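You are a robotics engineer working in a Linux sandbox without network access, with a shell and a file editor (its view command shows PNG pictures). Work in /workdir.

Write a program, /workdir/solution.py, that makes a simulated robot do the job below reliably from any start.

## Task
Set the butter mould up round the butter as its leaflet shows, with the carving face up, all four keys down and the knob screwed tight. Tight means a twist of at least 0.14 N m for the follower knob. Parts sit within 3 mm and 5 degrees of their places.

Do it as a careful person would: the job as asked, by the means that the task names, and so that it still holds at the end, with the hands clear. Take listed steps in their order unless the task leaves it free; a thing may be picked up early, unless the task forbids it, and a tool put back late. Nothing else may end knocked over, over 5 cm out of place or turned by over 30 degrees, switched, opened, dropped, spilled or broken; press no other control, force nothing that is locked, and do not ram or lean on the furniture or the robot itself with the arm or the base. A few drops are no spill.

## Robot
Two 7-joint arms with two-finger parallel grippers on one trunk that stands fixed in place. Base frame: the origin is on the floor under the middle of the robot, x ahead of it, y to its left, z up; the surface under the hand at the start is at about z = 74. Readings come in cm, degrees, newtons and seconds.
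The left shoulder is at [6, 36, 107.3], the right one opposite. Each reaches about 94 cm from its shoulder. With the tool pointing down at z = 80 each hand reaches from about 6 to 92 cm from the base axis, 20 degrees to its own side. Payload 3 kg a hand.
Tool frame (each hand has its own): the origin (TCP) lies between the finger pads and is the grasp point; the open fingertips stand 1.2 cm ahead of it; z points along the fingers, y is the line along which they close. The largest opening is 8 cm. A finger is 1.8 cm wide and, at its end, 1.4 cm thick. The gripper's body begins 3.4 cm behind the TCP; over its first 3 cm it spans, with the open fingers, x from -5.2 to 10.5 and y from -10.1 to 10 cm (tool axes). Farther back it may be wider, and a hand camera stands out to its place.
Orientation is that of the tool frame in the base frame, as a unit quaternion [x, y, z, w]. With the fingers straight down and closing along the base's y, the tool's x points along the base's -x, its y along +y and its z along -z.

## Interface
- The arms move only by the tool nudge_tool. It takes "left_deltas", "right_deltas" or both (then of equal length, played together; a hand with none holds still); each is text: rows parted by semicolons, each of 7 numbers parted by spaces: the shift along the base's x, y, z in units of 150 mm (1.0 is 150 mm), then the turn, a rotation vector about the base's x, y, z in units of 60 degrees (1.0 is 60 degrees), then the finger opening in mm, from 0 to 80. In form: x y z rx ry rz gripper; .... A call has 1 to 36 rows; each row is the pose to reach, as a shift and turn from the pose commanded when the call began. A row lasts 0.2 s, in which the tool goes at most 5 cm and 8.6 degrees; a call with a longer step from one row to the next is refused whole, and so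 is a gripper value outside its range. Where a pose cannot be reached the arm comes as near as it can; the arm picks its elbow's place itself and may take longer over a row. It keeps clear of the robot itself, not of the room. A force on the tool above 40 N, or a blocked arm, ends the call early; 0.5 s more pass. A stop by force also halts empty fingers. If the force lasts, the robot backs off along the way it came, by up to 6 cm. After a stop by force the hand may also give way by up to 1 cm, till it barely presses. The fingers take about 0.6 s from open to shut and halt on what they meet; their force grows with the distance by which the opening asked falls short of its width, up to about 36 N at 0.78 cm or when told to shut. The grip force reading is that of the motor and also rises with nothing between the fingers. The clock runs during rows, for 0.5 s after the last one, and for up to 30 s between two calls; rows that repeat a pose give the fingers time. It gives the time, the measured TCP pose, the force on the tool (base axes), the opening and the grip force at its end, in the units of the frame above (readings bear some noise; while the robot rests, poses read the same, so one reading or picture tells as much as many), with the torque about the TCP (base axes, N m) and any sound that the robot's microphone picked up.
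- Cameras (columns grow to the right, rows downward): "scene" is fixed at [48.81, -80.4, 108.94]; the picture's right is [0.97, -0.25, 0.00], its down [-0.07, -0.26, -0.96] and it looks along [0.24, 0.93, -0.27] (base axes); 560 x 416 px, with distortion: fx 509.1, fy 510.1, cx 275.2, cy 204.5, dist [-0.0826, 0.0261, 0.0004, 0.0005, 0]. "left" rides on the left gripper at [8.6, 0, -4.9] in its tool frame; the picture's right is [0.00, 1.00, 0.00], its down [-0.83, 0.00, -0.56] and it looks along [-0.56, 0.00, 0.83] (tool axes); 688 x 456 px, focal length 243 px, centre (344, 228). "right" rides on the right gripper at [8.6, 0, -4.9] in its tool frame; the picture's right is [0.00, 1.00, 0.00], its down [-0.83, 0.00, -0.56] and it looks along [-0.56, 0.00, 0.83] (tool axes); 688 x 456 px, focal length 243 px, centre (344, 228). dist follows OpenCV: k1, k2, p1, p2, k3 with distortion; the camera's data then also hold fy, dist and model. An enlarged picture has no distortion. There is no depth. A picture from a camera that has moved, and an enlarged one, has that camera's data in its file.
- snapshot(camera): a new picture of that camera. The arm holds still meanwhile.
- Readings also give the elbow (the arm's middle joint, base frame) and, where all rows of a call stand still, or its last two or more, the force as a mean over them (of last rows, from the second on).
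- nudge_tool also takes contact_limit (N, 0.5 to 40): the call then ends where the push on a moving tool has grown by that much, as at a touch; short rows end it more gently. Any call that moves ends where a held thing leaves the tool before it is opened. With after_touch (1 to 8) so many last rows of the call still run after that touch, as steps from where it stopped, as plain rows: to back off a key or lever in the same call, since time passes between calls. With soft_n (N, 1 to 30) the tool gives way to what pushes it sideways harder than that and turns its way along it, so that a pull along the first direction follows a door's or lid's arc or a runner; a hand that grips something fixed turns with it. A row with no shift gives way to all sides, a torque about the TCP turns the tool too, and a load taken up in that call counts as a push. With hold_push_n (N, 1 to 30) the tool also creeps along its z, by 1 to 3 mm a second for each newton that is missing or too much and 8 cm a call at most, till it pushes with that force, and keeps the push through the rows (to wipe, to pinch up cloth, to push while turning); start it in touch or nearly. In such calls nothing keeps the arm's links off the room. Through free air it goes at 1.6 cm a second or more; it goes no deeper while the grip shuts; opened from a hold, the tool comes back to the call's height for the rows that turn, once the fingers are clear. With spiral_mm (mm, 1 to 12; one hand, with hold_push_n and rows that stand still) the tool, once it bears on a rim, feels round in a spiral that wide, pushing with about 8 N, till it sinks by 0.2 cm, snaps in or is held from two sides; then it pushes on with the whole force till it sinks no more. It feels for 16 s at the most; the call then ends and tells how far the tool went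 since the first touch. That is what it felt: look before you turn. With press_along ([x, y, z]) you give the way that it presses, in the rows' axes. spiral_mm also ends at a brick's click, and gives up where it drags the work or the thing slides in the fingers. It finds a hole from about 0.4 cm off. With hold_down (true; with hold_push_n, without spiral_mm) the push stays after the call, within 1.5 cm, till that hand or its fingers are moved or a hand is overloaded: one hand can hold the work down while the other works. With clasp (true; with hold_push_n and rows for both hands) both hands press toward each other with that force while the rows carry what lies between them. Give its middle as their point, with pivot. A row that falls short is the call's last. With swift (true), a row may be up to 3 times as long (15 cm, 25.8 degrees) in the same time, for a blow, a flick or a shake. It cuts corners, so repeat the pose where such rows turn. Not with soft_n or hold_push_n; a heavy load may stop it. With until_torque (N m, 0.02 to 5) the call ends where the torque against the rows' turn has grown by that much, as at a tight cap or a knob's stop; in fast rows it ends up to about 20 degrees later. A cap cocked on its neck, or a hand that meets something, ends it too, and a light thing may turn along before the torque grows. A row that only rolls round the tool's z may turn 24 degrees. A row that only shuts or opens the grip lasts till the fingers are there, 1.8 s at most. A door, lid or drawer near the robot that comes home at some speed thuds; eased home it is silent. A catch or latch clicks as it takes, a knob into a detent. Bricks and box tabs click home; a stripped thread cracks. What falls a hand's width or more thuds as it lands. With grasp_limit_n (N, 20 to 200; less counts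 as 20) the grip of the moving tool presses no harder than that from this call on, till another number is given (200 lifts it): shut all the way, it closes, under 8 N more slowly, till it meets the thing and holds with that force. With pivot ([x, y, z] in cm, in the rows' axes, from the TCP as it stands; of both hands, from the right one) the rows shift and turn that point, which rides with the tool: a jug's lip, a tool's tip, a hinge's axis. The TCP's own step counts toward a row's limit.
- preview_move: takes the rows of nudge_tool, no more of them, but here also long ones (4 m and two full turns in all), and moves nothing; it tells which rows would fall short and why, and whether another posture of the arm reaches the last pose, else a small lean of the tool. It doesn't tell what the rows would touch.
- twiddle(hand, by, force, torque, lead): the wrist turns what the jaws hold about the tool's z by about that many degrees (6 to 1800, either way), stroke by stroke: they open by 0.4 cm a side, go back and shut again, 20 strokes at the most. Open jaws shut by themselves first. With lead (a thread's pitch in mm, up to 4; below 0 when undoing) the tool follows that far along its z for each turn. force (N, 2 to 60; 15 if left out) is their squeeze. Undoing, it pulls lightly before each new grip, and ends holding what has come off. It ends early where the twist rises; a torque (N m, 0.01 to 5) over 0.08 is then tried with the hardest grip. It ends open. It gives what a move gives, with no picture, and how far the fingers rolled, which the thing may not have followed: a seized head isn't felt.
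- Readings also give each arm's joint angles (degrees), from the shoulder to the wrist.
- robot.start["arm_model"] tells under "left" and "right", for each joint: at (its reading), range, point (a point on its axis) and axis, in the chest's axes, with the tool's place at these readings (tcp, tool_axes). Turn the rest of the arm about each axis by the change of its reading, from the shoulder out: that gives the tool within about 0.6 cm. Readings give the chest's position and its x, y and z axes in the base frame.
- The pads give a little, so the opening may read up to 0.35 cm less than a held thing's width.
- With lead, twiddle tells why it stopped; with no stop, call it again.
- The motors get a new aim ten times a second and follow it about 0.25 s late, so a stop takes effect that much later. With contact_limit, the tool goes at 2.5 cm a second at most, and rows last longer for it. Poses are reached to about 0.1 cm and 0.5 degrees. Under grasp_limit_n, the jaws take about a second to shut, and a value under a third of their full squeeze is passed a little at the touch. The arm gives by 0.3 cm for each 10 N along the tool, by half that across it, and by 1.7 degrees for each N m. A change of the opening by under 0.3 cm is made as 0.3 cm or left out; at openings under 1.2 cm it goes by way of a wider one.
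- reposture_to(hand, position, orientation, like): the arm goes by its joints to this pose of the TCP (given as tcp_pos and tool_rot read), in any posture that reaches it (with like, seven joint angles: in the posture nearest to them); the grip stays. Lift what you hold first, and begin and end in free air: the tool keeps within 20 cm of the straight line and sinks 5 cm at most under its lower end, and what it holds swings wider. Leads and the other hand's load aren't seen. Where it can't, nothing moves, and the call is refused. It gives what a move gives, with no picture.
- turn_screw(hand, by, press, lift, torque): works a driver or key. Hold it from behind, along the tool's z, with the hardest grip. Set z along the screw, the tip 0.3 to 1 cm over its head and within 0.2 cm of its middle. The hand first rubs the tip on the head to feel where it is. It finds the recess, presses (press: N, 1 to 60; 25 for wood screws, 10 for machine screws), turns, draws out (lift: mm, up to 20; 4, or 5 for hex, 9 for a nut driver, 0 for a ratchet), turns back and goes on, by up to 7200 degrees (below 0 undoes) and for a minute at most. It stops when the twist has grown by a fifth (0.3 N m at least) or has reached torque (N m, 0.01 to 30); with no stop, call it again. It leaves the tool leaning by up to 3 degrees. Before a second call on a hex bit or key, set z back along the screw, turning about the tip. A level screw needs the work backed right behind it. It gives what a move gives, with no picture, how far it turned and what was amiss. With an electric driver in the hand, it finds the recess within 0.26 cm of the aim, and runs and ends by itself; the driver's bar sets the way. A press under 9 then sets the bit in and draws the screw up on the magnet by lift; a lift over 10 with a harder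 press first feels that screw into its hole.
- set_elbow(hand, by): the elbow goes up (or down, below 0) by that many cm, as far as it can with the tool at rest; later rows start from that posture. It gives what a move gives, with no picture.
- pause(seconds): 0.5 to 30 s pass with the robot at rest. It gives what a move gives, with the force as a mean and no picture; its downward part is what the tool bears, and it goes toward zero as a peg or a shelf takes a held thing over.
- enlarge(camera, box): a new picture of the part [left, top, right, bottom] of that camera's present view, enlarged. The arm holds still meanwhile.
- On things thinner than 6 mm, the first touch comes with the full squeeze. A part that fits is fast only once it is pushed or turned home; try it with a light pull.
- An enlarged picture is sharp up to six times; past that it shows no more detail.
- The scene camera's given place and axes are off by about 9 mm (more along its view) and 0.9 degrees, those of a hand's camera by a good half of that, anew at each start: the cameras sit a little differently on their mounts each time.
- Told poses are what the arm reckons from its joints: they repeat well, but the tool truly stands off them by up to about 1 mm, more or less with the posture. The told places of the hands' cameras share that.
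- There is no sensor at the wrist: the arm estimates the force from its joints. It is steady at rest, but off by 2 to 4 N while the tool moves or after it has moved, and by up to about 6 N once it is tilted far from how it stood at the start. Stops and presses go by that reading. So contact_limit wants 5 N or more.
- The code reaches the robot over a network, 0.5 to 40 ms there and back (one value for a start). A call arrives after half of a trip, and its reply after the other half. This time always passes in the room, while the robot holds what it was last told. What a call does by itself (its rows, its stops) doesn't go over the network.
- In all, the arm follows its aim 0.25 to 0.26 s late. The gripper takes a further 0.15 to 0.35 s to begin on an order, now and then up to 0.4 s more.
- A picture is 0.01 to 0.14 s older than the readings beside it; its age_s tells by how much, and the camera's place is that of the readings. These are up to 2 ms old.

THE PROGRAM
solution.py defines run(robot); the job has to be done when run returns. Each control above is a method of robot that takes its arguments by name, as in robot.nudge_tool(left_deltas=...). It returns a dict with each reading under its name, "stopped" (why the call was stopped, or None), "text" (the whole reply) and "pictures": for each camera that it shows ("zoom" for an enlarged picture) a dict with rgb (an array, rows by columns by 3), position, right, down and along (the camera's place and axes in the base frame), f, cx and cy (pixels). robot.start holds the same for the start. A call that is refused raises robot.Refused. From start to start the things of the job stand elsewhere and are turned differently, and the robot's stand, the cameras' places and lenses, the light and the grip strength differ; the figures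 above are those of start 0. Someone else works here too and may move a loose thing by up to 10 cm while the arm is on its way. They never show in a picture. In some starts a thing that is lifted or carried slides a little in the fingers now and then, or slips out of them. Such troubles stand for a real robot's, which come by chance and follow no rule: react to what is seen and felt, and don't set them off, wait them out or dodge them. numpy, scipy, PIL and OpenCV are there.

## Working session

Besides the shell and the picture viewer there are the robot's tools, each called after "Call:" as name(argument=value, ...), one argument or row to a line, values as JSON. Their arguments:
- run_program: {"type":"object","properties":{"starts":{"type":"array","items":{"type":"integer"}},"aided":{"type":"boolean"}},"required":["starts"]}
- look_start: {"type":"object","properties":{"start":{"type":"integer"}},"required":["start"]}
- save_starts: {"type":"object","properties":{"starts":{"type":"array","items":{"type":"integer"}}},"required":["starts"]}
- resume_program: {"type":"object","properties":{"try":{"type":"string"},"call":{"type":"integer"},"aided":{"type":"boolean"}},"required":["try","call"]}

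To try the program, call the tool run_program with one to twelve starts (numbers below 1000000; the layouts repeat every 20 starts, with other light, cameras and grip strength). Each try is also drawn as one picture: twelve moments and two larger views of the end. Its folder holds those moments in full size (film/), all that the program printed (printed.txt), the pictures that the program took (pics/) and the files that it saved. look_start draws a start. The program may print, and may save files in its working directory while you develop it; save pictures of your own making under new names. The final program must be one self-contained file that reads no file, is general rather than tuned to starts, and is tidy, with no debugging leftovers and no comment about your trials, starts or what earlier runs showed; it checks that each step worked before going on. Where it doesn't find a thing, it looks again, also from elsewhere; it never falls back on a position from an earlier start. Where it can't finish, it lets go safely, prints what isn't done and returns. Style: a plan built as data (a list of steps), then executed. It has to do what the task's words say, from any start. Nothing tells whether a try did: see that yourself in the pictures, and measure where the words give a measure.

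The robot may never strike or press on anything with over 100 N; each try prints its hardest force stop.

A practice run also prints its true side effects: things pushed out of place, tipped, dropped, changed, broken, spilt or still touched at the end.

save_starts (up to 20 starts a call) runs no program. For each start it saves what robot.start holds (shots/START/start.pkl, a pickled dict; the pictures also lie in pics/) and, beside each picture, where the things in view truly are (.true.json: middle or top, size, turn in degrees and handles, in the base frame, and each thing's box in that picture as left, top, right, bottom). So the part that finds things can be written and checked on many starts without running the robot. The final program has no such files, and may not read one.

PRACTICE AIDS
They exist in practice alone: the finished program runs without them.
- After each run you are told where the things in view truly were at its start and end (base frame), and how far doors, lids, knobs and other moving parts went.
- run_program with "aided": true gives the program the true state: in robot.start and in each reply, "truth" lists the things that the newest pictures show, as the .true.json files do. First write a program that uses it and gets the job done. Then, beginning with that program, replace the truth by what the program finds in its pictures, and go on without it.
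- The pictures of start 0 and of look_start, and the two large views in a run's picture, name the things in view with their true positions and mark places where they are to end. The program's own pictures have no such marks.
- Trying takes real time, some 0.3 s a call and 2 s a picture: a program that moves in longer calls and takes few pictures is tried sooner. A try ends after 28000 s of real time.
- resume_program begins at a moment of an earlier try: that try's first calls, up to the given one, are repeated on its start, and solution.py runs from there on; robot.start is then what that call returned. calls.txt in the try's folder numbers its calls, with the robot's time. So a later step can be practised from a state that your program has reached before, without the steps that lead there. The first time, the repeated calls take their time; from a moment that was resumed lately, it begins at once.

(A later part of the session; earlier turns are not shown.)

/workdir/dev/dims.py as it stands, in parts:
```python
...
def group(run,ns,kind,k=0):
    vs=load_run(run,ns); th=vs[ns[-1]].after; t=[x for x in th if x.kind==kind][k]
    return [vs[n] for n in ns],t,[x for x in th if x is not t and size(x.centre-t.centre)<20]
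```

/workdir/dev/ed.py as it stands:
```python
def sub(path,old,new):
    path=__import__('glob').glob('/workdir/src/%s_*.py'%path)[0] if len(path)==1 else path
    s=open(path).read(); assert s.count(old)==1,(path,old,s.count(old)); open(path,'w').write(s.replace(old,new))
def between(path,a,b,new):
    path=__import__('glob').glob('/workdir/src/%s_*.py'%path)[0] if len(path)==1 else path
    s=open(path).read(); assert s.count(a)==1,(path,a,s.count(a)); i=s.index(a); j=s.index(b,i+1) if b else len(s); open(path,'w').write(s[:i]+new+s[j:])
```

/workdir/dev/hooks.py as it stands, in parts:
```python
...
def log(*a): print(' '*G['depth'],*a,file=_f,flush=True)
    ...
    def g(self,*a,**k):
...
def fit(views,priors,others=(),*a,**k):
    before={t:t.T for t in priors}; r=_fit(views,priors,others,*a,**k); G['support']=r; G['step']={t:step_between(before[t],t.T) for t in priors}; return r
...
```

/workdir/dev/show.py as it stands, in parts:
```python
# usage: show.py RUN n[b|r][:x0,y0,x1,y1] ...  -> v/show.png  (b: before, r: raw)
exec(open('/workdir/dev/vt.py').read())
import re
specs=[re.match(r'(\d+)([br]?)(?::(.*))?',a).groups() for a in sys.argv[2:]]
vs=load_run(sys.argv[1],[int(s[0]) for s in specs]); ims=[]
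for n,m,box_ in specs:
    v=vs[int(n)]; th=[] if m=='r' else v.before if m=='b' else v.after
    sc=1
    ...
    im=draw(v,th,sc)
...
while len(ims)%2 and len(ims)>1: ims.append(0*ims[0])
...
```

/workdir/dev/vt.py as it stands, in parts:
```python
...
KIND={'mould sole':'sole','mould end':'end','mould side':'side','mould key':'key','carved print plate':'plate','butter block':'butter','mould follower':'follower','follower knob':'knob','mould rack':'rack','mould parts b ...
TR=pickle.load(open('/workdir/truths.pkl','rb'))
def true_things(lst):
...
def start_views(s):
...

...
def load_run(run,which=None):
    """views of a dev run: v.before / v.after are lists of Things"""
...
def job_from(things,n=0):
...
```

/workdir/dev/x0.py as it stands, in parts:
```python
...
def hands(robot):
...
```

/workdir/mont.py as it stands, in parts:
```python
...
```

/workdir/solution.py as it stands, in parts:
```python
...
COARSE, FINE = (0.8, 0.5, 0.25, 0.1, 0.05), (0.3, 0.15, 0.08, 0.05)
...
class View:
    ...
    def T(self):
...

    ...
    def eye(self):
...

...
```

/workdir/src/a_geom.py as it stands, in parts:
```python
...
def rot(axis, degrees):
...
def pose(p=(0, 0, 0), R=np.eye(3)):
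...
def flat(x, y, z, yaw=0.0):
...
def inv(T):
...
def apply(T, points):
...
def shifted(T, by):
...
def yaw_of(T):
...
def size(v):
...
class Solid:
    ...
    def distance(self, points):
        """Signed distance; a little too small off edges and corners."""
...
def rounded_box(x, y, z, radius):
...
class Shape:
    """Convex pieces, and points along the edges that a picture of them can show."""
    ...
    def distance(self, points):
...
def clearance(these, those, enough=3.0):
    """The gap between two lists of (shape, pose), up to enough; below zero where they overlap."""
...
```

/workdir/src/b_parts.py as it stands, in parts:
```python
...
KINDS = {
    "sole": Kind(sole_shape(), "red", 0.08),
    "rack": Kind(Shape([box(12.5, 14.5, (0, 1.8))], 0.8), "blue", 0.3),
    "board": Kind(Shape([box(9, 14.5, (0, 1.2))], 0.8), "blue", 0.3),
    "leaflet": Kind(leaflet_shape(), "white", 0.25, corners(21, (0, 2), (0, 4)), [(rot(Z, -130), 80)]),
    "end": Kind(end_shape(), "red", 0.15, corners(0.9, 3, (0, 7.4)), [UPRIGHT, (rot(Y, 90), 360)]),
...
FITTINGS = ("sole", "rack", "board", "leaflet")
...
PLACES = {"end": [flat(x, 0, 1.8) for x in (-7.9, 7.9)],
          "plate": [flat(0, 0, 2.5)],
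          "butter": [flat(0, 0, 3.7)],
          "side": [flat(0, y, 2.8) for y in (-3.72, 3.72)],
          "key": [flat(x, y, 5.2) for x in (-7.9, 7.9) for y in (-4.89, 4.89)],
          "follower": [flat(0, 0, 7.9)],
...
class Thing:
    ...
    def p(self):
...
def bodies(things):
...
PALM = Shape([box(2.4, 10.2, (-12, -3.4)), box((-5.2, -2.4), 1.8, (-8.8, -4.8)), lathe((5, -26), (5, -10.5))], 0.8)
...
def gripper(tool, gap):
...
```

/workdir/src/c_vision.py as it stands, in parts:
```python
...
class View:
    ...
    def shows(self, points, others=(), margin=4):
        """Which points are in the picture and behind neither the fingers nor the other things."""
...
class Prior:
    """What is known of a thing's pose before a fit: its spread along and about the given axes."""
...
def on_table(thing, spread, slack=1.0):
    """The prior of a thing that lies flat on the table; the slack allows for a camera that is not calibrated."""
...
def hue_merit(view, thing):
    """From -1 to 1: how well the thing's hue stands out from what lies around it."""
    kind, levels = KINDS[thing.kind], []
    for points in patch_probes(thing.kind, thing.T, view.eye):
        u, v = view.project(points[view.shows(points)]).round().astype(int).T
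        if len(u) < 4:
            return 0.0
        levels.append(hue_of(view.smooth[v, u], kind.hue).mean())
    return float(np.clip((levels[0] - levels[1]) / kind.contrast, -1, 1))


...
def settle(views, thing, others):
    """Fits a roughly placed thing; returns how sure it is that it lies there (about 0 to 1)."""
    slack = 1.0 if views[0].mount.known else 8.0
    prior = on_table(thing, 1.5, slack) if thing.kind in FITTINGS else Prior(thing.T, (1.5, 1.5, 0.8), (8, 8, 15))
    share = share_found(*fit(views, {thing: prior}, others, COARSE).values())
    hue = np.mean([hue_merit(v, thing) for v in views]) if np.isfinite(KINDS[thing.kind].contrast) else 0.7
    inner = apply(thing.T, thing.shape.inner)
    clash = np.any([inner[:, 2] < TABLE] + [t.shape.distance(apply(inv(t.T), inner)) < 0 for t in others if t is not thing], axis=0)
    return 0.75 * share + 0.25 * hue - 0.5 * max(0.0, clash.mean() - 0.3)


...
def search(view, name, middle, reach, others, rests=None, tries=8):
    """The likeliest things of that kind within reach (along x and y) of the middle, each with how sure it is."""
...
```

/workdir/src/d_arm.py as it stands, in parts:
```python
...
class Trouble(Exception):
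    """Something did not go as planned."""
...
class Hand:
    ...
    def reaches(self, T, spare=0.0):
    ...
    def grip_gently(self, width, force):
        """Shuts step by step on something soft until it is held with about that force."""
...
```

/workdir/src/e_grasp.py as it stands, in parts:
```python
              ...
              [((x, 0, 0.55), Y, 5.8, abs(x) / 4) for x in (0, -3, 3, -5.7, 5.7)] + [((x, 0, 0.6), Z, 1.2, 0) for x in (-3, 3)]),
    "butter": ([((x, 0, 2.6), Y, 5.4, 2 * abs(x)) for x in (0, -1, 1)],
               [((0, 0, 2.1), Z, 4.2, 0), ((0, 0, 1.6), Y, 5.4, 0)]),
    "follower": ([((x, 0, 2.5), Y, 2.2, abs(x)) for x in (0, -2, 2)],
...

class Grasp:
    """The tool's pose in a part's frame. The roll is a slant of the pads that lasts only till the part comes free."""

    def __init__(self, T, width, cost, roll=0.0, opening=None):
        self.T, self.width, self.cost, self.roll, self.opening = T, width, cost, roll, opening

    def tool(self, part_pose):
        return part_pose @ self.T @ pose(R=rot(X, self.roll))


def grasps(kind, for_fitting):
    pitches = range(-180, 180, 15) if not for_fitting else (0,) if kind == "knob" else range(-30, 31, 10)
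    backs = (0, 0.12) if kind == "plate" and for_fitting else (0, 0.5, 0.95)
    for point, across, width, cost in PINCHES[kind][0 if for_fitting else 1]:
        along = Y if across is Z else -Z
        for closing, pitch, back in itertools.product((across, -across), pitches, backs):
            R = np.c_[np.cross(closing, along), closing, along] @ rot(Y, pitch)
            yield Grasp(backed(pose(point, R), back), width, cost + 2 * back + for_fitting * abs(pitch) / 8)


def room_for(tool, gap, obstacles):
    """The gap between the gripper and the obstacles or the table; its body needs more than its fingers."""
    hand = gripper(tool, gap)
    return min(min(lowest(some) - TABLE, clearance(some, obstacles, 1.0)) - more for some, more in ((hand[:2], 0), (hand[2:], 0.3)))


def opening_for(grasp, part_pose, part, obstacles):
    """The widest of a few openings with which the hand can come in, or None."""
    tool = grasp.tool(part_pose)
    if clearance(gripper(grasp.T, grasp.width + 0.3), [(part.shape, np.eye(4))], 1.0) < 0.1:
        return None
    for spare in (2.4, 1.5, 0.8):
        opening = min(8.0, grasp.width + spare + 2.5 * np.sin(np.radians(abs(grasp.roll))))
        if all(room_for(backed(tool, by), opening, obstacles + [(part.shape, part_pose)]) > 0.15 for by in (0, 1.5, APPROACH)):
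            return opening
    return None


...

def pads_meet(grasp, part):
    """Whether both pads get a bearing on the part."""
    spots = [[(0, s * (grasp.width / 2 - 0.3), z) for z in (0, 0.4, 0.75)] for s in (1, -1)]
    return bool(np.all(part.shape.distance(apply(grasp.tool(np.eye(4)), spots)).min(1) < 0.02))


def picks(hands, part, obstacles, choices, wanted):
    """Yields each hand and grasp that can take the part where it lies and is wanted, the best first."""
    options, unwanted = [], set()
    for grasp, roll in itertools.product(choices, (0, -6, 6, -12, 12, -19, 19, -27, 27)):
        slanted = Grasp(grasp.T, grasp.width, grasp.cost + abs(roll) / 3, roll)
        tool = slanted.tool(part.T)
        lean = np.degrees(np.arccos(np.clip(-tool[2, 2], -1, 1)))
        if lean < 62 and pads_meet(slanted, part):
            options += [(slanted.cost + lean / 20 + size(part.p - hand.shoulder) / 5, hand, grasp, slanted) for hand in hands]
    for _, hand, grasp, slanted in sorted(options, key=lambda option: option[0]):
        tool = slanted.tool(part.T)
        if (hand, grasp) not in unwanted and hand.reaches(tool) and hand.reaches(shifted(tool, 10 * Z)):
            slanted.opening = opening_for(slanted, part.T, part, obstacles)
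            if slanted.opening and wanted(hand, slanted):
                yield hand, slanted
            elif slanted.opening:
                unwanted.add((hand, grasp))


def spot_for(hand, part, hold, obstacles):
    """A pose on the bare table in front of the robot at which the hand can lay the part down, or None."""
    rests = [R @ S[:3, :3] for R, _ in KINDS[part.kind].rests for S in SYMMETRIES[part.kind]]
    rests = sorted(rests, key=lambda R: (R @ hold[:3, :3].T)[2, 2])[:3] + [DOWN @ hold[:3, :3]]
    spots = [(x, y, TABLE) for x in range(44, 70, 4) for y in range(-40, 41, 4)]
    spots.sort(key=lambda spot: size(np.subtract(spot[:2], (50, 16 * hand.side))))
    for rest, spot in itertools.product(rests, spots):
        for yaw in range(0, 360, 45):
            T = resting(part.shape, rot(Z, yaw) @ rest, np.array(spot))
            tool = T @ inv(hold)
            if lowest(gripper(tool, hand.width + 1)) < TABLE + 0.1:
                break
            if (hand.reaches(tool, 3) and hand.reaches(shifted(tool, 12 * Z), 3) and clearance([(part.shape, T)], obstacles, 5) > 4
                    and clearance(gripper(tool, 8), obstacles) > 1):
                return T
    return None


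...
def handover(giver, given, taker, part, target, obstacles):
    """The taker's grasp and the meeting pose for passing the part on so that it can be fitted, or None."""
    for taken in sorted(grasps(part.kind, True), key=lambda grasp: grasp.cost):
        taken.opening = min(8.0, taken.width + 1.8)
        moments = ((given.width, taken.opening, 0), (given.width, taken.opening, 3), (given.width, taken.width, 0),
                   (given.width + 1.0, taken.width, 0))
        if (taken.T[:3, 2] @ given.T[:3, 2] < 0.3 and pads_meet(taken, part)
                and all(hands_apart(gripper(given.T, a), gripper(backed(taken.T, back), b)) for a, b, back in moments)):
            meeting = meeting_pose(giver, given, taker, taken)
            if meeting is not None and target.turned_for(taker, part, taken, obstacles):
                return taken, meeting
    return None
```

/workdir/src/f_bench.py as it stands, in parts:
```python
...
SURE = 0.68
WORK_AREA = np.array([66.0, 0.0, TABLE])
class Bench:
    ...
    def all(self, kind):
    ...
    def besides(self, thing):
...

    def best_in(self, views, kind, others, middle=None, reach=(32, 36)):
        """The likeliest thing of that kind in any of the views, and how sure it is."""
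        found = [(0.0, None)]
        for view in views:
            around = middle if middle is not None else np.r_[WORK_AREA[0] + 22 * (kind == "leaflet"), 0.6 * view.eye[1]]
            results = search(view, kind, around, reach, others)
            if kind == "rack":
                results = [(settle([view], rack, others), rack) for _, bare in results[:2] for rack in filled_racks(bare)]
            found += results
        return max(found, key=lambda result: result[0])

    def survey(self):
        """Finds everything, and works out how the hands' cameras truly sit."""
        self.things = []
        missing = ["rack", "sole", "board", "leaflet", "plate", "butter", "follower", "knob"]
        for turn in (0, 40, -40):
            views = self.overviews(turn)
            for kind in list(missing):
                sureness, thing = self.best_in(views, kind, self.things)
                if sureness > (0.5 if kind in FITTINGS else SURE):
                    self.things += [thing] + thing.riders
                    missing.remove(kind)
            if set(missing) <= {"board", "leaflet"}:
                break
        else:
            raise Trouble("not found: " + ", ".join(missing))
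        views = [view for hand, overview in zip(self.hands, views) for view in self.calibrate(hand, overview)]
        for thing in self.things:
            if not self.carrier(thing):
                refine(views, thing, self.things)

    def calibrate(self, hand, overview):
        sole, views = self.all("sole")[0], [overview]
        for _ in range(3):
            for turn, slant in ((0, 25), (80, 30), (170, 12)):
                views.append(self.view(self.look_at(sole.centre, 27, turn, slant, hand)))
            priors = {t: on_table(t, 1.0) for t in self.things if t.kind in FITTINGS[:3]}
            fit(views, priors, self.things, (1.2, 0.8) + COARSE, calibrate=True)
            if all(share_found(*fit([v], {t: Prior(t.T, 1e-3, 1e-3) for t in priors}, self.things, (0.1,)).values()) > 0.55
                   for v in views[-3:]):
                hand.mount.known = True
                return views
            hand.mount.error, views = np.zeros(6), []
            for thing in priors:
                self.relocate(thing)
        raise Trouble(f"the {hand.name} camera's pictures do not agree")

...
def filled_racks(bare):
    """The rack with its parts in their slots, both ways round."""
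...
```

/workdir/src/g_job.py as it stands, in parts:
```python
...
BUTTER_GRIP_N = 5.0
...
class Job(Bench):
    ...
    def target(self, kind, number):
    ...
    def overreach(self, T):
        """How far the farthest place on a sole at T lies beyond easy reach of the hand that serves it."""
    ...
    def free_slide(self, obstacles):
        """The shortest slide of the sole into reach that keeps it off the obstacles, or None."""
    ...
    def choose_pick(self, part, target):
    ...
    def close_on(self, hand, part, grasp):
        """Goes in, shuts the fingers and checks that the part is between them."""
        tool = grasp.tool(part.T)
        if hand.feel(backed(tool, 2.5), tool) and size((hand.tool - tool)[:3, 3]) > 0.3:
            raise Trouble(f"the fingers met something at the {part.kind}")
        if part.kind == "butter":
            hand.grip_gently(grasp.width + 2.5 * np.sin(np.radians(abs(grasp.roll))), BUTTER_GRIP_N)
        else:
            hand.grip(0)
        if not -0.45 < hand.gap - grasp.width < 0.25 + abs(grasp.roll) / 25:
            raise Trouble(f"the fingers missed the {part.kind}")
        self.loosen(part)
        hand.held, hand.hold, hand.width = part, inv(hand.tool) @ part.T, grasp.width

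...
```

View /workdir/v/show.png

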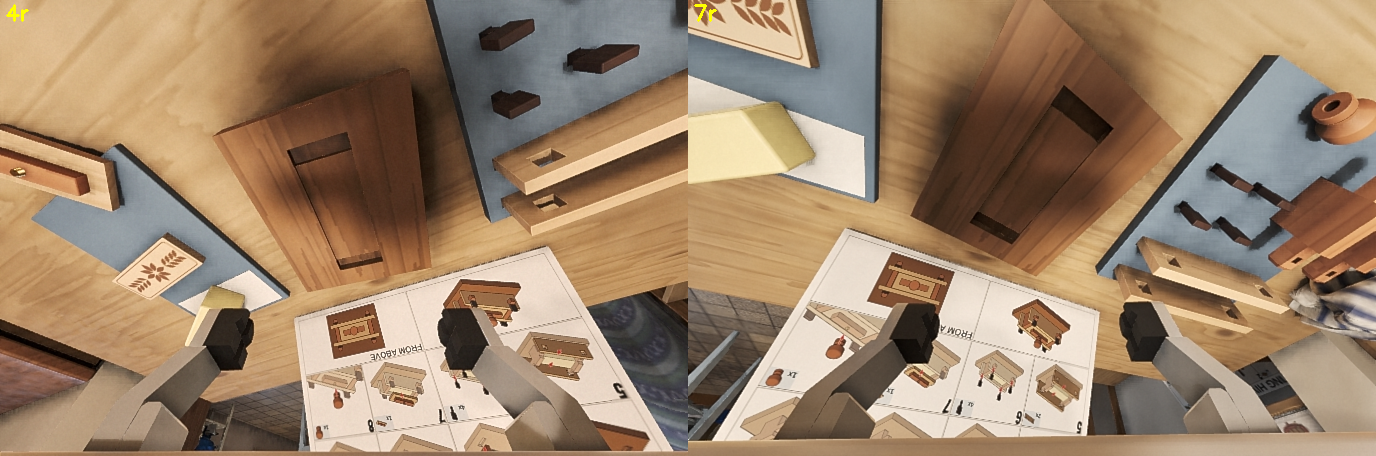

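```bash
cd /workdir; export OMP_NUM_THREADS=1 OPENBLAS_NUM_THREADS=1; python3 - <<'E'
exec(open('/workdir/dev/ed.py').read())
between('f','    def best_in(','    def calibrate(','''    def best_in(self, views, kind, others, middle=None, reach=(32, 36)):
        """The thing of that kind that agrees best with all the views, and how sure it is."""
        found = []
        for view in views[:4]:
            around = middle if middle is not None else np.r_[WORK_AREA[0] + 28 * (kind == "leaflet"), 0.6 * view.eye[1]]
            results = search(view, kind, around, reach, others)[:2]
            if kind == "rack":
                results = [(settle([view], rack, others), rack) for _, bare in results for rack in filled_racks(bare)]
            found += results
        found.sort(key=lambda result: -result[0])
        if len(views) > 1 and views[0].mount.known:
            found = [(settle(views, thing, others), thing) for _, thing in found[:5]]
        return max(found, key=lambda result: result[0], default=(0.0, None))

    def find(self, kinds, views=()):
        """Adds a thing of each kind to what is known, looking from other sides while one is missing; returns the last views."""
        for turn in (0, 40, -40, 0):
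            views = views or self.overviews(turn)
            for kind in kinds:
                if not self.all(kind):
                    sureness, thing = self.best_in(views, kind, self.things)
                    if sureness > (0.55 if kind in FITTINGS else SURE):
                        self.things += [thing] + thing.riders
                    elif kind == "rack":
                        break
            missing = [kind for kind in kinds if not self.all(kind) and kind not in ("board", "leaflet")]
            if not missing:
                return views
            views = ()
        raise Trouble("not found: " + ", ".join(missing))

    def survey(self):
        """Works out how the hands' cameras truly sit, and finds everything."""
        self.things = []
        overviews = self.find(["rack", "sole", "board"])
        views = [self.calibrate(hand, overview) for hand, overview in zip(self.hands, overviews)]
        views = [view for pair in zip(*views) for view in pair]
        self.things = [t for t in self.things if t.kind != "board" or settle(views, t, self.things) > 0.6]
        self.find(["board", "plate", "butter", "follower", "knob", "leaflet"], views)

''')
sub('f','hand.mount.error, views = np.zeros(6), []','hand.mount.error, hand.mount.known, views = np.zeros(6), False, []')
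sub('c','''    """From -1 to 1: how well the thing's hue stands out from what lies around it."""''','''    """From -1 to 1: how well the thing's hue stands out from what lies around it; None where too little of it shows."""''')
sub('c','''        if len(u) < 4:
            return 0.0''','''        if len(u) < 4:
            return None''')
sub('c','''    hue = np.mean([hue_merit(v, thing) for v in views]) if np.isfinite(KINDS[thing.kind].contrast) else 0.7
''','''    merits = [merit for merit in (hue_merit(v, thing) for v in views) if merit is not None]
    hue = np.mean(merits or 0.0) if np.isfinite(KINDS[thing.kind].contrast) else 0.7
''')
E
cat > dev/surv.py <<'E'
# offline survey on logged views: surv.py RUN...
exec(open('/workdir/dev/vt.py').read())
import re
for r in sys.argv[1:]:
    vs=load_run(r,range(12)); lay=int(re.search(r'start(\d+)',glob.glob('/workdir/runs/%s*'%r)[0]).group(1))%20
    j=job_from([]); t0=time.time()
    n0=next(k for k,v in vs.items() if v.eye[2]<110)
    queue=[vs[k] for k in [0,1]+list(range(n0,n0+6))]
    for v in queue: v.mount=j.hands[v.log['hand']=='right'].mount
    def ov(turn=0):
        if len(queue)<8: raise Trouble('needs new overviews; has '+str([t.kind for t in j.things]))
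        return [queue.pop(0),queue.pop(0)]
    j.overviews=ov; j.look_at=lambda *a,**k:None; j.view=lambda *a:queue.pop(0)
    _b=j.best_in; out=[]
    def bi(views,kind,*a):
        s,t=_b(views,kind,*a); out.append('%s %.2f'%(kind[:4],s)); return s,t
    j.best_in=bi
    try: j.survey()
    except Trouble as e: print(e)
    print(r,*out,'%.0fs'%(time.time()-t0))
    for h in j.hands: print('   ',h.mount.error.round(2),end='')
    print()
    for t in j.things:
        c=[np.array(x['centre']) for x in TR[lay] if KIND.get(x['name'])==t.kind]
        if t.kind not in('key','end','side'): print('   ',t.kind[:4],(min(c,key=lambda q:size(q-t.centre))-t.centre).round(1) if c else (t.p.round(),round(yaw_of(t.T))),end='')
    print()
E
python3 dev/surv.py 013 018_start21 018_start22 018_start27
```

```text
013 rack 0.84 sole 0.88 boar 0.80 plat 0.92 butt 0.87 foll 0.85 knob 0.91 leaf 0.78 42s
    [-0.26  0.13 -0.35  0.57  0.33  0.01]    [-0.2  -0.13  0.15  0.22  0.06 -0.17]
    rack [ 0.1 -0.1 -0. ]    sole [-0.1 -0.1 -0. ]    boar [-0.   0.1  0. ]    plat [-0.  -0.  -0.1]    butt [-0.1 -0.   0.1]    foll [-0.  -0.  -0.2]    knob [-0.   0.   0.1]    leaf (array([85., -6., 74.]), -91)
018_start21 rack 0.84 sole 0.69 boar 0.82 plat 0.91 butt 0.90 foll 0.93 knob 0.89 leaf 0.86 39s
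    [-0.14 -0.19  0.25 -0.03  0.08  0.29]    [-0.17 -0.09  0.42  0.51 -0.19 -0.22]
    rack [ 0.  -0.2  0. ]    sole [ 0.  -0.1 -0. ]    boar [-0.1  0.  -0. ]    plat [-0.  -0.1 -0.1]    butt [-0.1 -0.  -0.1]    foll [-0.   0.  -0.3]    knob [ 0.   0.1 -0.1]    leaf (array([ 95., -10.,  74.]), -89)
018_start22 rack 0.70 sole 0.79 boar 0.77 plat 0.86 butt 0.81 foll 0.88 knob 0.89 leaf 0.81 40s
    [ 0.    0.19 -0.57  0.25  0.28 -0.19]    [-0.15 -0.94  0.01  0.18  0.21  0.04]
    rack [ 0.1 -0.1  0. ]    sole [-0. -0. -0.]    boar [-0.1  0.1 -0. ]    plat [-0.1  0.1 -0.1]    butt [-0.3  0.   0.6]    foll [-0.1  0.  -0.3]    knob [ 0.   0.  -0.1]    leaf (array([92., -6., 74.]), -91)
018_start27 rack 0.68 sole 0.83 boar 0.49 boar 0.82 plat 0.88 butt 0.87 foll 0.91 knob 0.84 leaf 0.67 44s
    [-0.03 -0.12 -0.46 -0.34 -0.04  0.11]    [-0.02  0.01 -0.68 -0.49  0.73  0.17]
    rack [ 0.1 -0.2  0. ]    sole [ 0.1 -0.1 -0. ]    boar [0.1 0.  0. ]    plat [ 0.1 -0.1 -0.1]    butt [ 0.1 -0.1 -0. ]    foll [ 0.  -0.1 -0.3]    knob [ 0.1 -0.  -0.1]    leaf (array([98., -5., 74.]), -95)
```

```bash
cd /workdir; export OMP_NUM_THREADS=1 OPENBLAS_NUM_THREADS=1; cat > /tmp/t.py <<'E'
exec(open('/workdir/dev/vt.py').read())
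vs=load_run('018_start22',range(30,52))
for n,v in vs.items():
    t=Thing('leaflet',flat(92.3,-6,74,-91)); oth=[x for x in v.after if x.kind!='leaflet']
    s=fit([v],{t:on_table(t,1.0)},oth,COARSE)[t]
    if s[1]>25: print(n,t.p,round(yaw_of(t.T),1),s.round(),'corner',apply(t.T,[21,0,0])[:2])
b=[x for x in vs[43].after if x.kind=='butter'][0]; t=Thing('leaflet',flat(92.3,-6,74,-91))
tool=pose((88.25,-25.34,77.74),vs[43].log['tool'][:3,:3])
print(tool[:3,:3],[clearance([g],bodies([t])) for g in gripper(tool,8)], t.shape.distance(apply(inv(t.T)@tool,PALM.points)).min())
E
python3 /tmp/t.py; python3 dev/show.py 018_start22 37r 43r; ls runs/018_start22/film
```

```text
30 [92.599 -5.38  74.011] -90.8 [27. 29.] corner [ 92.303 -26.378]
34 [92.022 -5.918 73.999] -90.7 [26. 33.] corner [ 91.775 -26.916]
35 [91.814 -6.037 73.999] -90.7 [20. 37.] corner [ 91.575 -27.035]
36 [91.949 -6.082 73.999] -90.7 [27. 45.] corner [ 91.689 -27.08 ]
37 [91.95  -5.759 74.004] -90.7 [36. 55.] corner [ 91.71  -26.757]
38 [92.612 -5.578 74.005] -90.2 [41. 42.] corner [ 92.539 -26.578]
40 [92.264 -5.929 74.   ] -90.3 [31. 32.] corner [ 92.147 -26.928]
41 [92.073 -6.005 73.999] -90.3 [22. 39.] corner [ 91.947 -27.005]
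42 [92.173 -5.933 74.   ] -90.1 [32. 50.] corner [ 92.137 -26.933]
43 [92.177 -5.838 74.002] -90.2 [38. 56.] corner [ 92.12  -26.838]
44 [92.842 -5.608 74.007] -89.7 [41. 42.] corner [ 92.947 -26.608]
46 [92.49  -5.799 74.001] -89.8 [31. 33.] corner [ 92.547 -26.799]
47 [92.333 -6.216 73.999] -89.9 [22. 40.] corner [ 92.376 -27.216]
48 [92.348 -5.917 73.996] -89.7 [67. 78.] corner [ 92.462 -26.916]
49 [92.458 -6.176 74.001] -89.7 [20. 29.] corner [ 92.568 -27.176]
50 [92.297 -6.129 74.   ] -89.9 [19. 36.] corner [ 92.346 -27.129]
51 [92.962 -5.524 74.009] -89.9 [41. 43.] corner [ 93.015 -26.524]
[[-0.024 -0.983  0.182]
 [-0.986  0.053  0.161]
 [-0.168 -0.176 -0.97 ]] [3.0, np.float64(-0.14008227277410903), np.float64(-0.7550370179839825), 3.0] -0.0322149541880343
00_0s.png
01_43s.png
02_82s.png
03_100s.png
04_126s.png
05_152s.png
06_170s.png
07_202s.png
08_241s.png
09_284s.png
10_335s.png
11_380s.png
```

View /workdir/v/show.png

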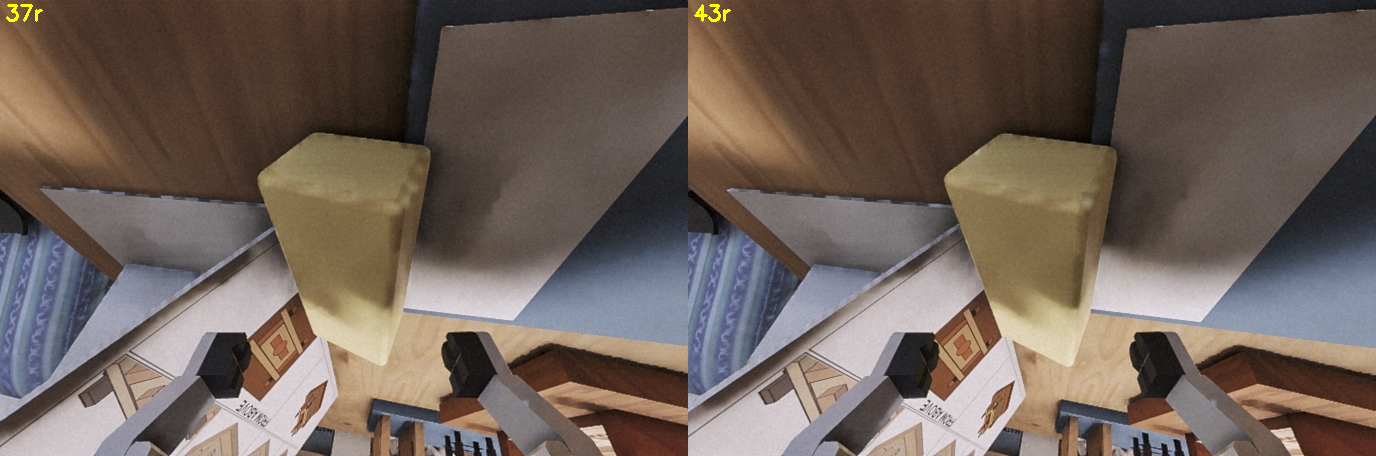

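```bash
cd /workdir; export OMP_NUM_THREADS=1 OPENBLAS_NUM_THREADS=1; cat dev/feas.py dev/lay.py; cat > /tmp/t.py <<'E'
exec(open('/workdir/dev/vt.py').read())
out={}
for s in range(20):
    vs=start_views(s); th=[t for t in true_things(TR[s]) if t.kind in('rack','sole','board','side','end')]
    res=[r for v in vs for r in search(v,'leaflet',np.r_[96,0],(20,25),th)[:2]]
    res=sorted([(settle(vs,t,th),t) for _,t in res],key=lambda r:-r[0]); sc,t=res[0]; out[s]=flat(*t.p[:2],74,yaw_of(t.T))
    print(s,round(sc,2),t.p[:2].round(),round(yaw_of(t.T)),end=' | ')
pickle.dump(out,open('leaflets.pkl','wb'))
E
python3 /tmp/t.py
```

```text
exec(open('/workdir/dev/vt.py').read())
for s in (range(20) if len(sys.argv)<3 else map(int,sys.argv[2].split(','))):
    th=true_things(TR[s]); j=job_from(th,s); so=j.sole
    for t in th:
        if t.tilt>1 and t.kind!='knob': t.T=shifted(t.T,0.5*Z)
    sl=j.free_slide(bodies([t for t in j.besides(so) if t.kind!='leaflet'])) if j.overreach(so.T)>0.5 else 0*X
    if sl is None: print(s,'hemmed'); sl=j.free_slide(bodies([t for t in j.besides(so) if t.kind in FITTINGS[:3]]))
    so.T=shifted(so.T,sl); out='%2d slide %s'%(s,sl[:2].round(0))
    for e,P in zip(j.all('end'),PLACES['end']): e.T=so.T@P
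    for k in sys.argv[1].split(','):
        p=j.all(k)[0]; t0=time.time()
        try: h,g=j.choose_pick(p,j.target(k,0)); out+=' | %s %s %s pitch %.0f roll %d o%.1f'%(k,h.name[0],g.T[:3,3].round(1),np.degrees(np.arcsin(g.T[0,2])),g.roll,g.opening)
        except Trouble: out+=' | %s NONE'%k
        out+=' %.0fs'%(time.time()-t0); p.T=so.T@PLACES[k][0]
    print(out,flush=True)
exec(open('/workdir/dev/vt.py').read())
for s in range(20):
    tt=true_things(TR[s]); g=lambda k:[t for t in tt if t.kind==k] or [None]
    so=g('sole')[0]
    L=np.array([6,36]);R=np.array([6,-36])
    keys=[(so.T@k)[:2,3] for k in PLACES['key']]
    f=lambda t:'-' if t is None else '(%.0f,%.0f,%4.0f,t%2d)'%(t.p[0],t.p[1],yaw_of(t.T),t.tilt)
    lf=[t for t in TR[s] if t['name']=='mould leaflet']
    print('%2d'%s,'sole',f(so),'Lkey %.0f Rkey %.0f Lc %.0f Rc %.0f'%(max(size(k-L) for k in keys),max(size(k-R) for k in keys),size(so.p[:2]-L),size(so.p[:2]-R)),'rack',f(g('rack')[0]),'board',f(g('board')[0]),'but',f(g('butter')[0]),'%.0f'%size(g('butter')[0].p[:2]-R),'pl',f(g('plate')[0]),'fo',f(g('follower')[0]),'kn',f(g('knob')[0]), lf[0]['centre'][:2] if lf else None)
print({t['name'] for s in TR for t in TR[s]})
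0 0.74 [91. -4.] -92 | 1 0.63 [ 97. -11.] -91 | 2 0.7 [109.  -9.] -87 | 3 0.92 [85. -6.] -90 | 4 0.92 [87. -1.] -88 | 5 0.83 [92. -0.] -93 | 6 0.73 [87. 12.] -99 | 7 0.45 [99. -4.] -95 | 8 0.8 [87.  1.] -92 | 9 0.74 [100.  -2.] -90 | 10 0.79 [94. 11.] -91 | 11 0.67 [97. -7.] -90 | 12 0.9 [97. -3.] -89 | 13 0.72 [85.  8.] -94 | 14 0.84 [100.  -0.] -91 | 15 0.85 [89. -3.] -90 | 16 0.75 [ 92. -10.] -84 | 17 0.44 [87. -5.] -95 | 18 0.62 [87.  2.] -91 | 19 0.7 [87.  1.] -90 | 
```

```bash
cd /workdir; export OMP_NUM_THREADS=1 OPENBLAS_NUM_THREADS=1; python3 - <<'E'
exec(open('/workdir/dev/ed.py').read())
between('e','class Grasp:','def grasps(','''class Grasp:
    """The tool's pose in a part's frame.

    Where the arm cannot come in square, the pads are slanted by a roll till the part comes free and turns square to them.
    """

    def __init__(self, T, width, cost, roll=0.0):
        self.T, self.width, self.cost, self.roll = T, width, cost, roll
        self.aside, self.span, self.opening = 0.0, width, None

    def tool(self, part_pose):
        return part_pose @ self.T @ pose(R=rot(X, self.roll)) @ pose(self.aside * Y)

    def centre_on(self, part):
        """Centres the pads on what lies between them; returns whether both get enough of a bearing."""
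        depths, across = np.meshgrid(np.arange(1.2, -1.0, -0.15), np.arange(-4.0, 4.01, 0.05), indexing="ij")
        inside = part.shape.distance(apply(self.tool(np.eye(4)), np.stack([0 * across, across, depths], -1))) < 0
        sides = [np.where(inside, s * across, -9).max(1) for s in (1, -1)]
        if self.roll:
            self.aside, self.span = (sides[0].max() - sides[1].max()) / 2, sides[0].max() + sides[1].max()
        bearing = min(0.15 * np.sum(side > max(side.max() - 0.6, self.width / 2 - 0.9)) for side in sides)
        return bearing > (1.1 if part.kind == "butter" else 0.5)


''')
sub('e','''    for spare in (2.4, 1.5, 0.8):
        opening = min(8.0, grasp.width + spare + 2.5 * np.sin(np.radians(abs(grasp.roll))))''','''    for spare in (2.4, 1.5, 0.8):
        opening = min(8.0, grasp.span + spare)''')
between('e','def pads_meet(','def spot_for(','''def picks(hands, part, obstacles, choices, wanted):
    """Yields each hand and grasp that can take the part where it lies and is wanted, the best first."""
    options, unwanted = [], set()
    for grasp, roll in itertools.product(choices, range(-28, 29, 4)):
        lean = np.degrees(np.arccos(np.clip(-(part.T[2, :3] @ grasp.T[:3, :3] @ ROLLED[roll]), -1, 1)))
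        if lean < 62:
            cost = grasp.cost + abs(roll) / 3 + lean / 20
            options += [(cost + size(part.p - hand.shoulder) / 5, hand, grasp, roll) for hand in hands]
    for _, hand, square, roll in sorted(options, key=lambda option: option[0]):
        grasp = Grasp(square.T, square.width, square.cost, roll)
        if (hand, square) not in unwanted and hand.reaches(grasp.tool(part.T), -0.7) and grasp.centre_on(part):
            tool = grasp.tool(part.T)
            if hand.reaches(tool) and hand.reaches(shifted(tool, 10 * Z)):
                grasp.opening = opening_for(grasp, part.T, part, obstacles)
            if grasp.opening and wanted(hand, grasp):
                yield hand, grasp
            elif grasp.opening:
                unwanted.add((hand, square))


''')
sub('e','''part.T[2, :3] @ grasp.T[:3, :3] @ ROLLED[roll])''','''part.T[2, :3] @ grasp.T[:3, :3] @ (0, -np.sin(np.radians(roll)), np.cos(np.radians(roll))))''')
sub('e','''pads_meet(taken, part)''','''taken.centre_on(part)''')
sub('e','''    "butter": ([((x, 0, 2.6), Y, 5.4, 2 * abs(x)) for x in (0, -1, 1)],
               [((0, 0, 2.1), Z, 4.2, 0), ((0, 0, 1.6), Y, 5.4, 0)]),''','''    "butter": ([((x, 0, 2.3), Y, 5.4, 2 * abs(x)) for x in (0, -1, 1)],
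               [((0, 0, 2.1), Z, 4.2, 0)] + [((x, 0, z), Y, 5.4, 2 * abs(x)) for x in (0, -1, 1, -2, 2) for z in (1.6, 2.6)]),''')
sub('g','''hand.grip_gently(grasp.width + 2.5 * np.sin(np.radians(abs(grasp.roll))), BUTTER_GRIP_N)''','''hand.grip_gently(grasp.span, grasp.width, BUTTER_GRIP_N)''')
sub('g','''        if not -0.45 < hand.gap - grasp.width < 0.25 + abs(grasp.roll) / 25:''','''        if not grasp.width - 0.45 < hand.gap < max(grasp.width, grasp.span) + 0.25:''')
E
cat > dev/feas.py <<'E'
exec(open('/workdir/dev/vt.py').read())
LF=pickle.load(open('/workdir/leaflets.pkl','rb')); LF.update({1:flat(95.3,-10.3,74,-89),2:flat(92,-6,74,-91),7:flat(98,-5,74,-95)})
def layout(s):
    th=true_things(TR[s]); j=job_from(th,s); so=j.sole
    for t in th:
        if t.kind=='butter' and s in(1,2): t.T=[x for x in load_run('018_start2%d'%s,[39-2*(s-1)])[39-2*(s-1)].after if x.kind=='butter'][0].T
        elif t.tilt>1 and t.kind!='knob': t.T=shifted(t.T,0.5*Z)
    th.append(Thing('leaflet',LF[s]))
    sl=j.free_slide(bodies(j.besides(so))) if j.overreach(so.T)>0.5 else 0*X
    if sl is None: print(s,'hemmed'); sl=j.free_slide(bodies([t for t in j.besides(so) if t.kind in FITTINGS[:3]]))
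    so.T=shifted(so.T,sl)
    for e,P in zip(j.all('end'),PLACES['end']): e.T=so.T@P
    return j,sl
if __name__=='__main__' and len(sys.argv)>1:
  for s in (range(20) if len(sys.argv)<3 else map(int,sys.argv[2].split(','))):
    j,sl=layout(s); so=j.sole; out='%2d slide %s'%(s,sl[:2].round(0))
    for k in sys.argv[1].split(','):
        p=j.all(k)[0]; t0=time.time()
        try: h,g=j.choose_pick(p,j.target(k,0)); out+=' | %s %s %s pitch %.0f roll %d o%.1f sp%.1f'%(k,h.name[0],g.T[:3,3].round(1),np.degrees(np.arcsin(g.T[0,2])),g.roll,g.opening,g.span)
        except Trouble: out+=' | %s NONE'%k
        out+=' %.0fs'%(time.time()-t0); p.T=so.T@PLACES[k][0]
    print(out,flush=True)
E
python3 dev/feas.py plate,butter 0,1,2,5,6,7,9,10,11,12,14,16 | sed -E 's/ +/ /g'
```

```text
 0 slide [-11. -1.] | plate r [5.7 0. 1.5] pitch 0 roll 0 o8.0 sp5.8 9s | butter r [0. 0. 2.3] pitch 0 roll 0 o7.8 sp5.4 0s
 1 slide [-5. 0.] | plate r [-2. 0. 1.7] pitch 0 roll 0 o8.0 sp5.8 0s | butter r [0. 0. 3.2] pitch 0 roll 24 o8.0 sp6.1 0s
 2 slide [-9. -1.] | plate r [-2. 0. 1.7] pitch 0 roll 0 o8.0 sp5.8 0s | butter NONE 10s
 5 slide [-13. 1.] | plate r [-2. 0. 1.7] pitch 0 roll 0 o8.0 sp5.8 0s | butter r [0. 0. 2.3] pitch 0 roll 0 o7.8 sp5.4 0s
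 6 slide [-2. 1.] | plate r [2. 0. 1.7] pitch 0 roll 0 o8.0 sp5.8 0s | butter r [0. 0. 2.3] pitch 0 roll 0 o7.8 sp5.4 0s
 7 slide [-19. 0.] | plate r [-2. 0. 1.7] pitch 0 roll 0 o8.0 sp5.8 0s | butter r [0. 0. 2.3] pitch -10 roll 0 o7.8 sp5.4 0s
 9 slide [-12. 3.] | plate r [2. 0. 1.7] pitch 0 roll 0 o8.0 sp5.8 0s | butter r [-1. 0. 2.3] pitch 10 roll 0 o7.8 sp5.4 0s
10 slide [-8. 0.] | plate r [-2. 0. 1.7] pitch 0 roll 0 o8.0 sp5.8 0s | butter r [0. 0. 2.3] pitch -10 roll 0 o7.8 sp5.4 0s
11 slide [-18. 6.] | plate r [-2. 0. 1.7] pitch 0 roll 0 o8.0 sp5.8 0s | butter r [0. 0. 2.3] pitch 10 roll 4 o7.9 sp5.5 0s
12 slide [-8. 2.] | plate r [-2. 0. 1.7] pitch 0 roll 0 o8.0 sp5.8 0s | butter r [0. 0. 2.3] pitch 0 roll -8 o8.0 sp5.7 0s
14 slide [-12. 5.] | plate r [-2. 0. 1.7] pitch 0 roll 0 o7.3 sp5.8 0s | butter r [-1.2 0. 2.8] pitch 20 roll 0 o7.8 sp5.4 1s
16 slide [-13. 0.] | plate r [-2. 0. 1.7] pitch 0 roll 0 o8.0 sp5.8 0s | butter r [0. 0. 2.3] pitch 0 roll 0 o7.8 sp5.4 0s
```

```bash
cd /workdir; for r in 013 014 018_start27; do awk '/> fit_part butter/{s=1} /> fit_part side/{s=0} s&&/choose_pick|measure_hold|misfit/' runs/$r*/log.txt | sed -E 's/ +/ /g' | cut -c1-130; done; export OMP_NUM_THREADS=1 OPENBLAS_NUM_THREADS=1; cat > /tmp/t.py <<'E'
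exec(open('/workdir/dev/vt.py').read())
vs=load_run('018_start27',range(38,47))
for n in (41,42,43,44,45,46):
    v=vs[n]; b=[t for t in v.after if t.kind=='butter'][0]; T0=b.T; row=[]
    for hy,r in((2.7,0.4),(2.65,0.4),(2.6,0.4),(2.7,0.55),(2.7,0.25)):
        b.shape=Shape([rounded_box(6.5,hy,(0,4.2),r)],0.5); b.T=T0
        s=fit([v],{b:Prior(T0,0.5,5)},v.after,FINE+(0.03,0.03))[b]; row.append('%s %.0f/%.0f'%(((b.centre-apply(T0,b.shape.centre))@T0[:3,:3]).round(2),*s))
    print(n,*row)
E
python3 /tmp/t.py| sed -E 's/ +/ /g'
```

```text
 choose_pick butter@[ 78.37 -40.13 77.39]/90/t2 [right,G(p[0. 0. 2.6] z[ 0. 0. -1.] y[0. 1. 0.] w5.4 r0 o7.800000000000001)] J[ 63
 measure_hold v40 tcp[-0.1 -0.04 2.83] lean[-0.01 0.04 -1. ] but 63/74 true[-0.02 -0.21 0.19] 
 measure_hold v41 tcp[-0.09 -0.03 2.81] lean[-0.01 0.04 -1. ] but 64/74 true[ 0.05 -0.17 0.23] 
 measure_hold v42 tcp[-0.18 -0.01 2.81] lean[-0.01 0.01 -1. ] but 48/50 true[ 0.15 -0.19 0.18] 
 measure_hold v43 tcp[-0.18 -0.01 2.81] lean[-0.01 0.01 -1. ] but 43/46 true[ 0.14 -0.19 0.24] 
 misfit [v44] 0.48 [ 0.06 -0.04 -0.08 -0.33 -0.22 0.52] but 63/66 true[ 0.11 -0.11 0.01] 
 choose_pick butter@[ 81.28 -22.89 77.1 ]/161/t9 [right,G(p[0. 0. 2.6] z[-0.17 0. -0.98] y[0. 1. 0.] w5.4 r0 o7.800000000000001)] 
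 measure_hold v46 tcp[-0.06 -0.01 2.84] lean[-0.17 -0.02 -0.99] but 58/62 true[ 0.25 -0.1 0.18] 
 measure_hold v47 tcp[-0.06 -0.01 2.87] lean[-0.17 -0.03 -0.99] but 58/62 true[ 0.11 -0.09 0.25] 
 measure_hold v48 tcp[-0.06 -0.02 2.84] lean[-0.17 -0.02 -0.99] but 42/43 true[ 0.11 -0.06 0.16] 
 measure_hold v49 tcp[-0.1 -0.02 2.85] lean[-0.17 -0.02 -0.99] but 39/39 true[ 0.04 -0.05 0.23] 
 misfit [v50] 0.48 [-0.09 0.02 -0.11 -0.05 0.11 0.29] but 85/88 true[0.15 0. 0.04] 
 choose_pick butter@[ 86.75 -34.27 77.38]/119/t0 [right,G(p[0. 0. 2.6] z[-0.17 0. -0.98] y[0. 1. 0.] w5.4 r0 o7.800000000000001)] 
 measure_hold v42 tcp[-0.12 -0.03 2.88] lean[-0.17 0. -0.98] but 66/73 true[ 0.06 -0.16 0.23] 
 measure_hold v43 tcp[-0.12 -0.03 2.89] lean[-0.17 0. -0.99] but 67/74 true[ 0.03 -0.11 0.25] 
 measure_hold v44 tcp[-0.16 -0.03 2.89] lean[-0.17 0.01 -0.99] but 52/60 true[ 0.02 -0.09 0.29] 
 measure_hold v45 tcp[-0.16 -0.02 2.89] lean[-0.17 0. -0.99] but 45/51 true[-0.02 -0.11 0.23] 
 misfit [v46] 0.67 [-0.12 0.15 -0.06 0.02 -0.05 -0.04] but 75/86 true[ 0.13 -0.13 0.02] 
41 [ 0.01 0.01 -0. ] 84/86 [-0. 0.02 0.2 ] 75/86 [0.05 0.07 0.18] 60/85 [-0.03 0.02 0.13] 83/86 [ 0.04 0.01 -0.12] 84/88
42 [-0. 0. -0.] 66/74 [-0.03 0. 0.11] 64/72 [-0.06 0. 0.22] 65/72 [-0.07 0. 0.12] 66/73 [ 0.07 0. -0.12] 57/75
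43 [ 0. -0. 0.] 67/74 [-0.03 -0. 0.11] 65/72 [-0.06 -0. 0.22] 66/72 [-0.07 0. 0.12] 67/73 [ 0.07 0. -0.12] 57/75
44 [ 0. -0. -0.] 52/59 [-0.03 -0. 0.11] 51/59 [-0.06 -0.01 0.22] 51/57 [-0.09 -0.02 0.12] 50/58 [ 0.07 -0.01 -0.12] 51/60
45 [-0. 0.01 0. ] 45/52 [-0.04 0.01 0.11] 45/50 [-0.08 0.01 0.22] 44/50 [-0.07 -0. 0.12] 46/53 [ 0.08 -0. -0.11] 47/54
46 [ 0.01 -0.01 0. ] 75/86 [0.05 0.01 0.15] 80/86 [0.1 0.04 0.28] 59/75 [0.07 0. 0.15] 79/85 [-0.06 -0.01 -0.15] 72/88
```

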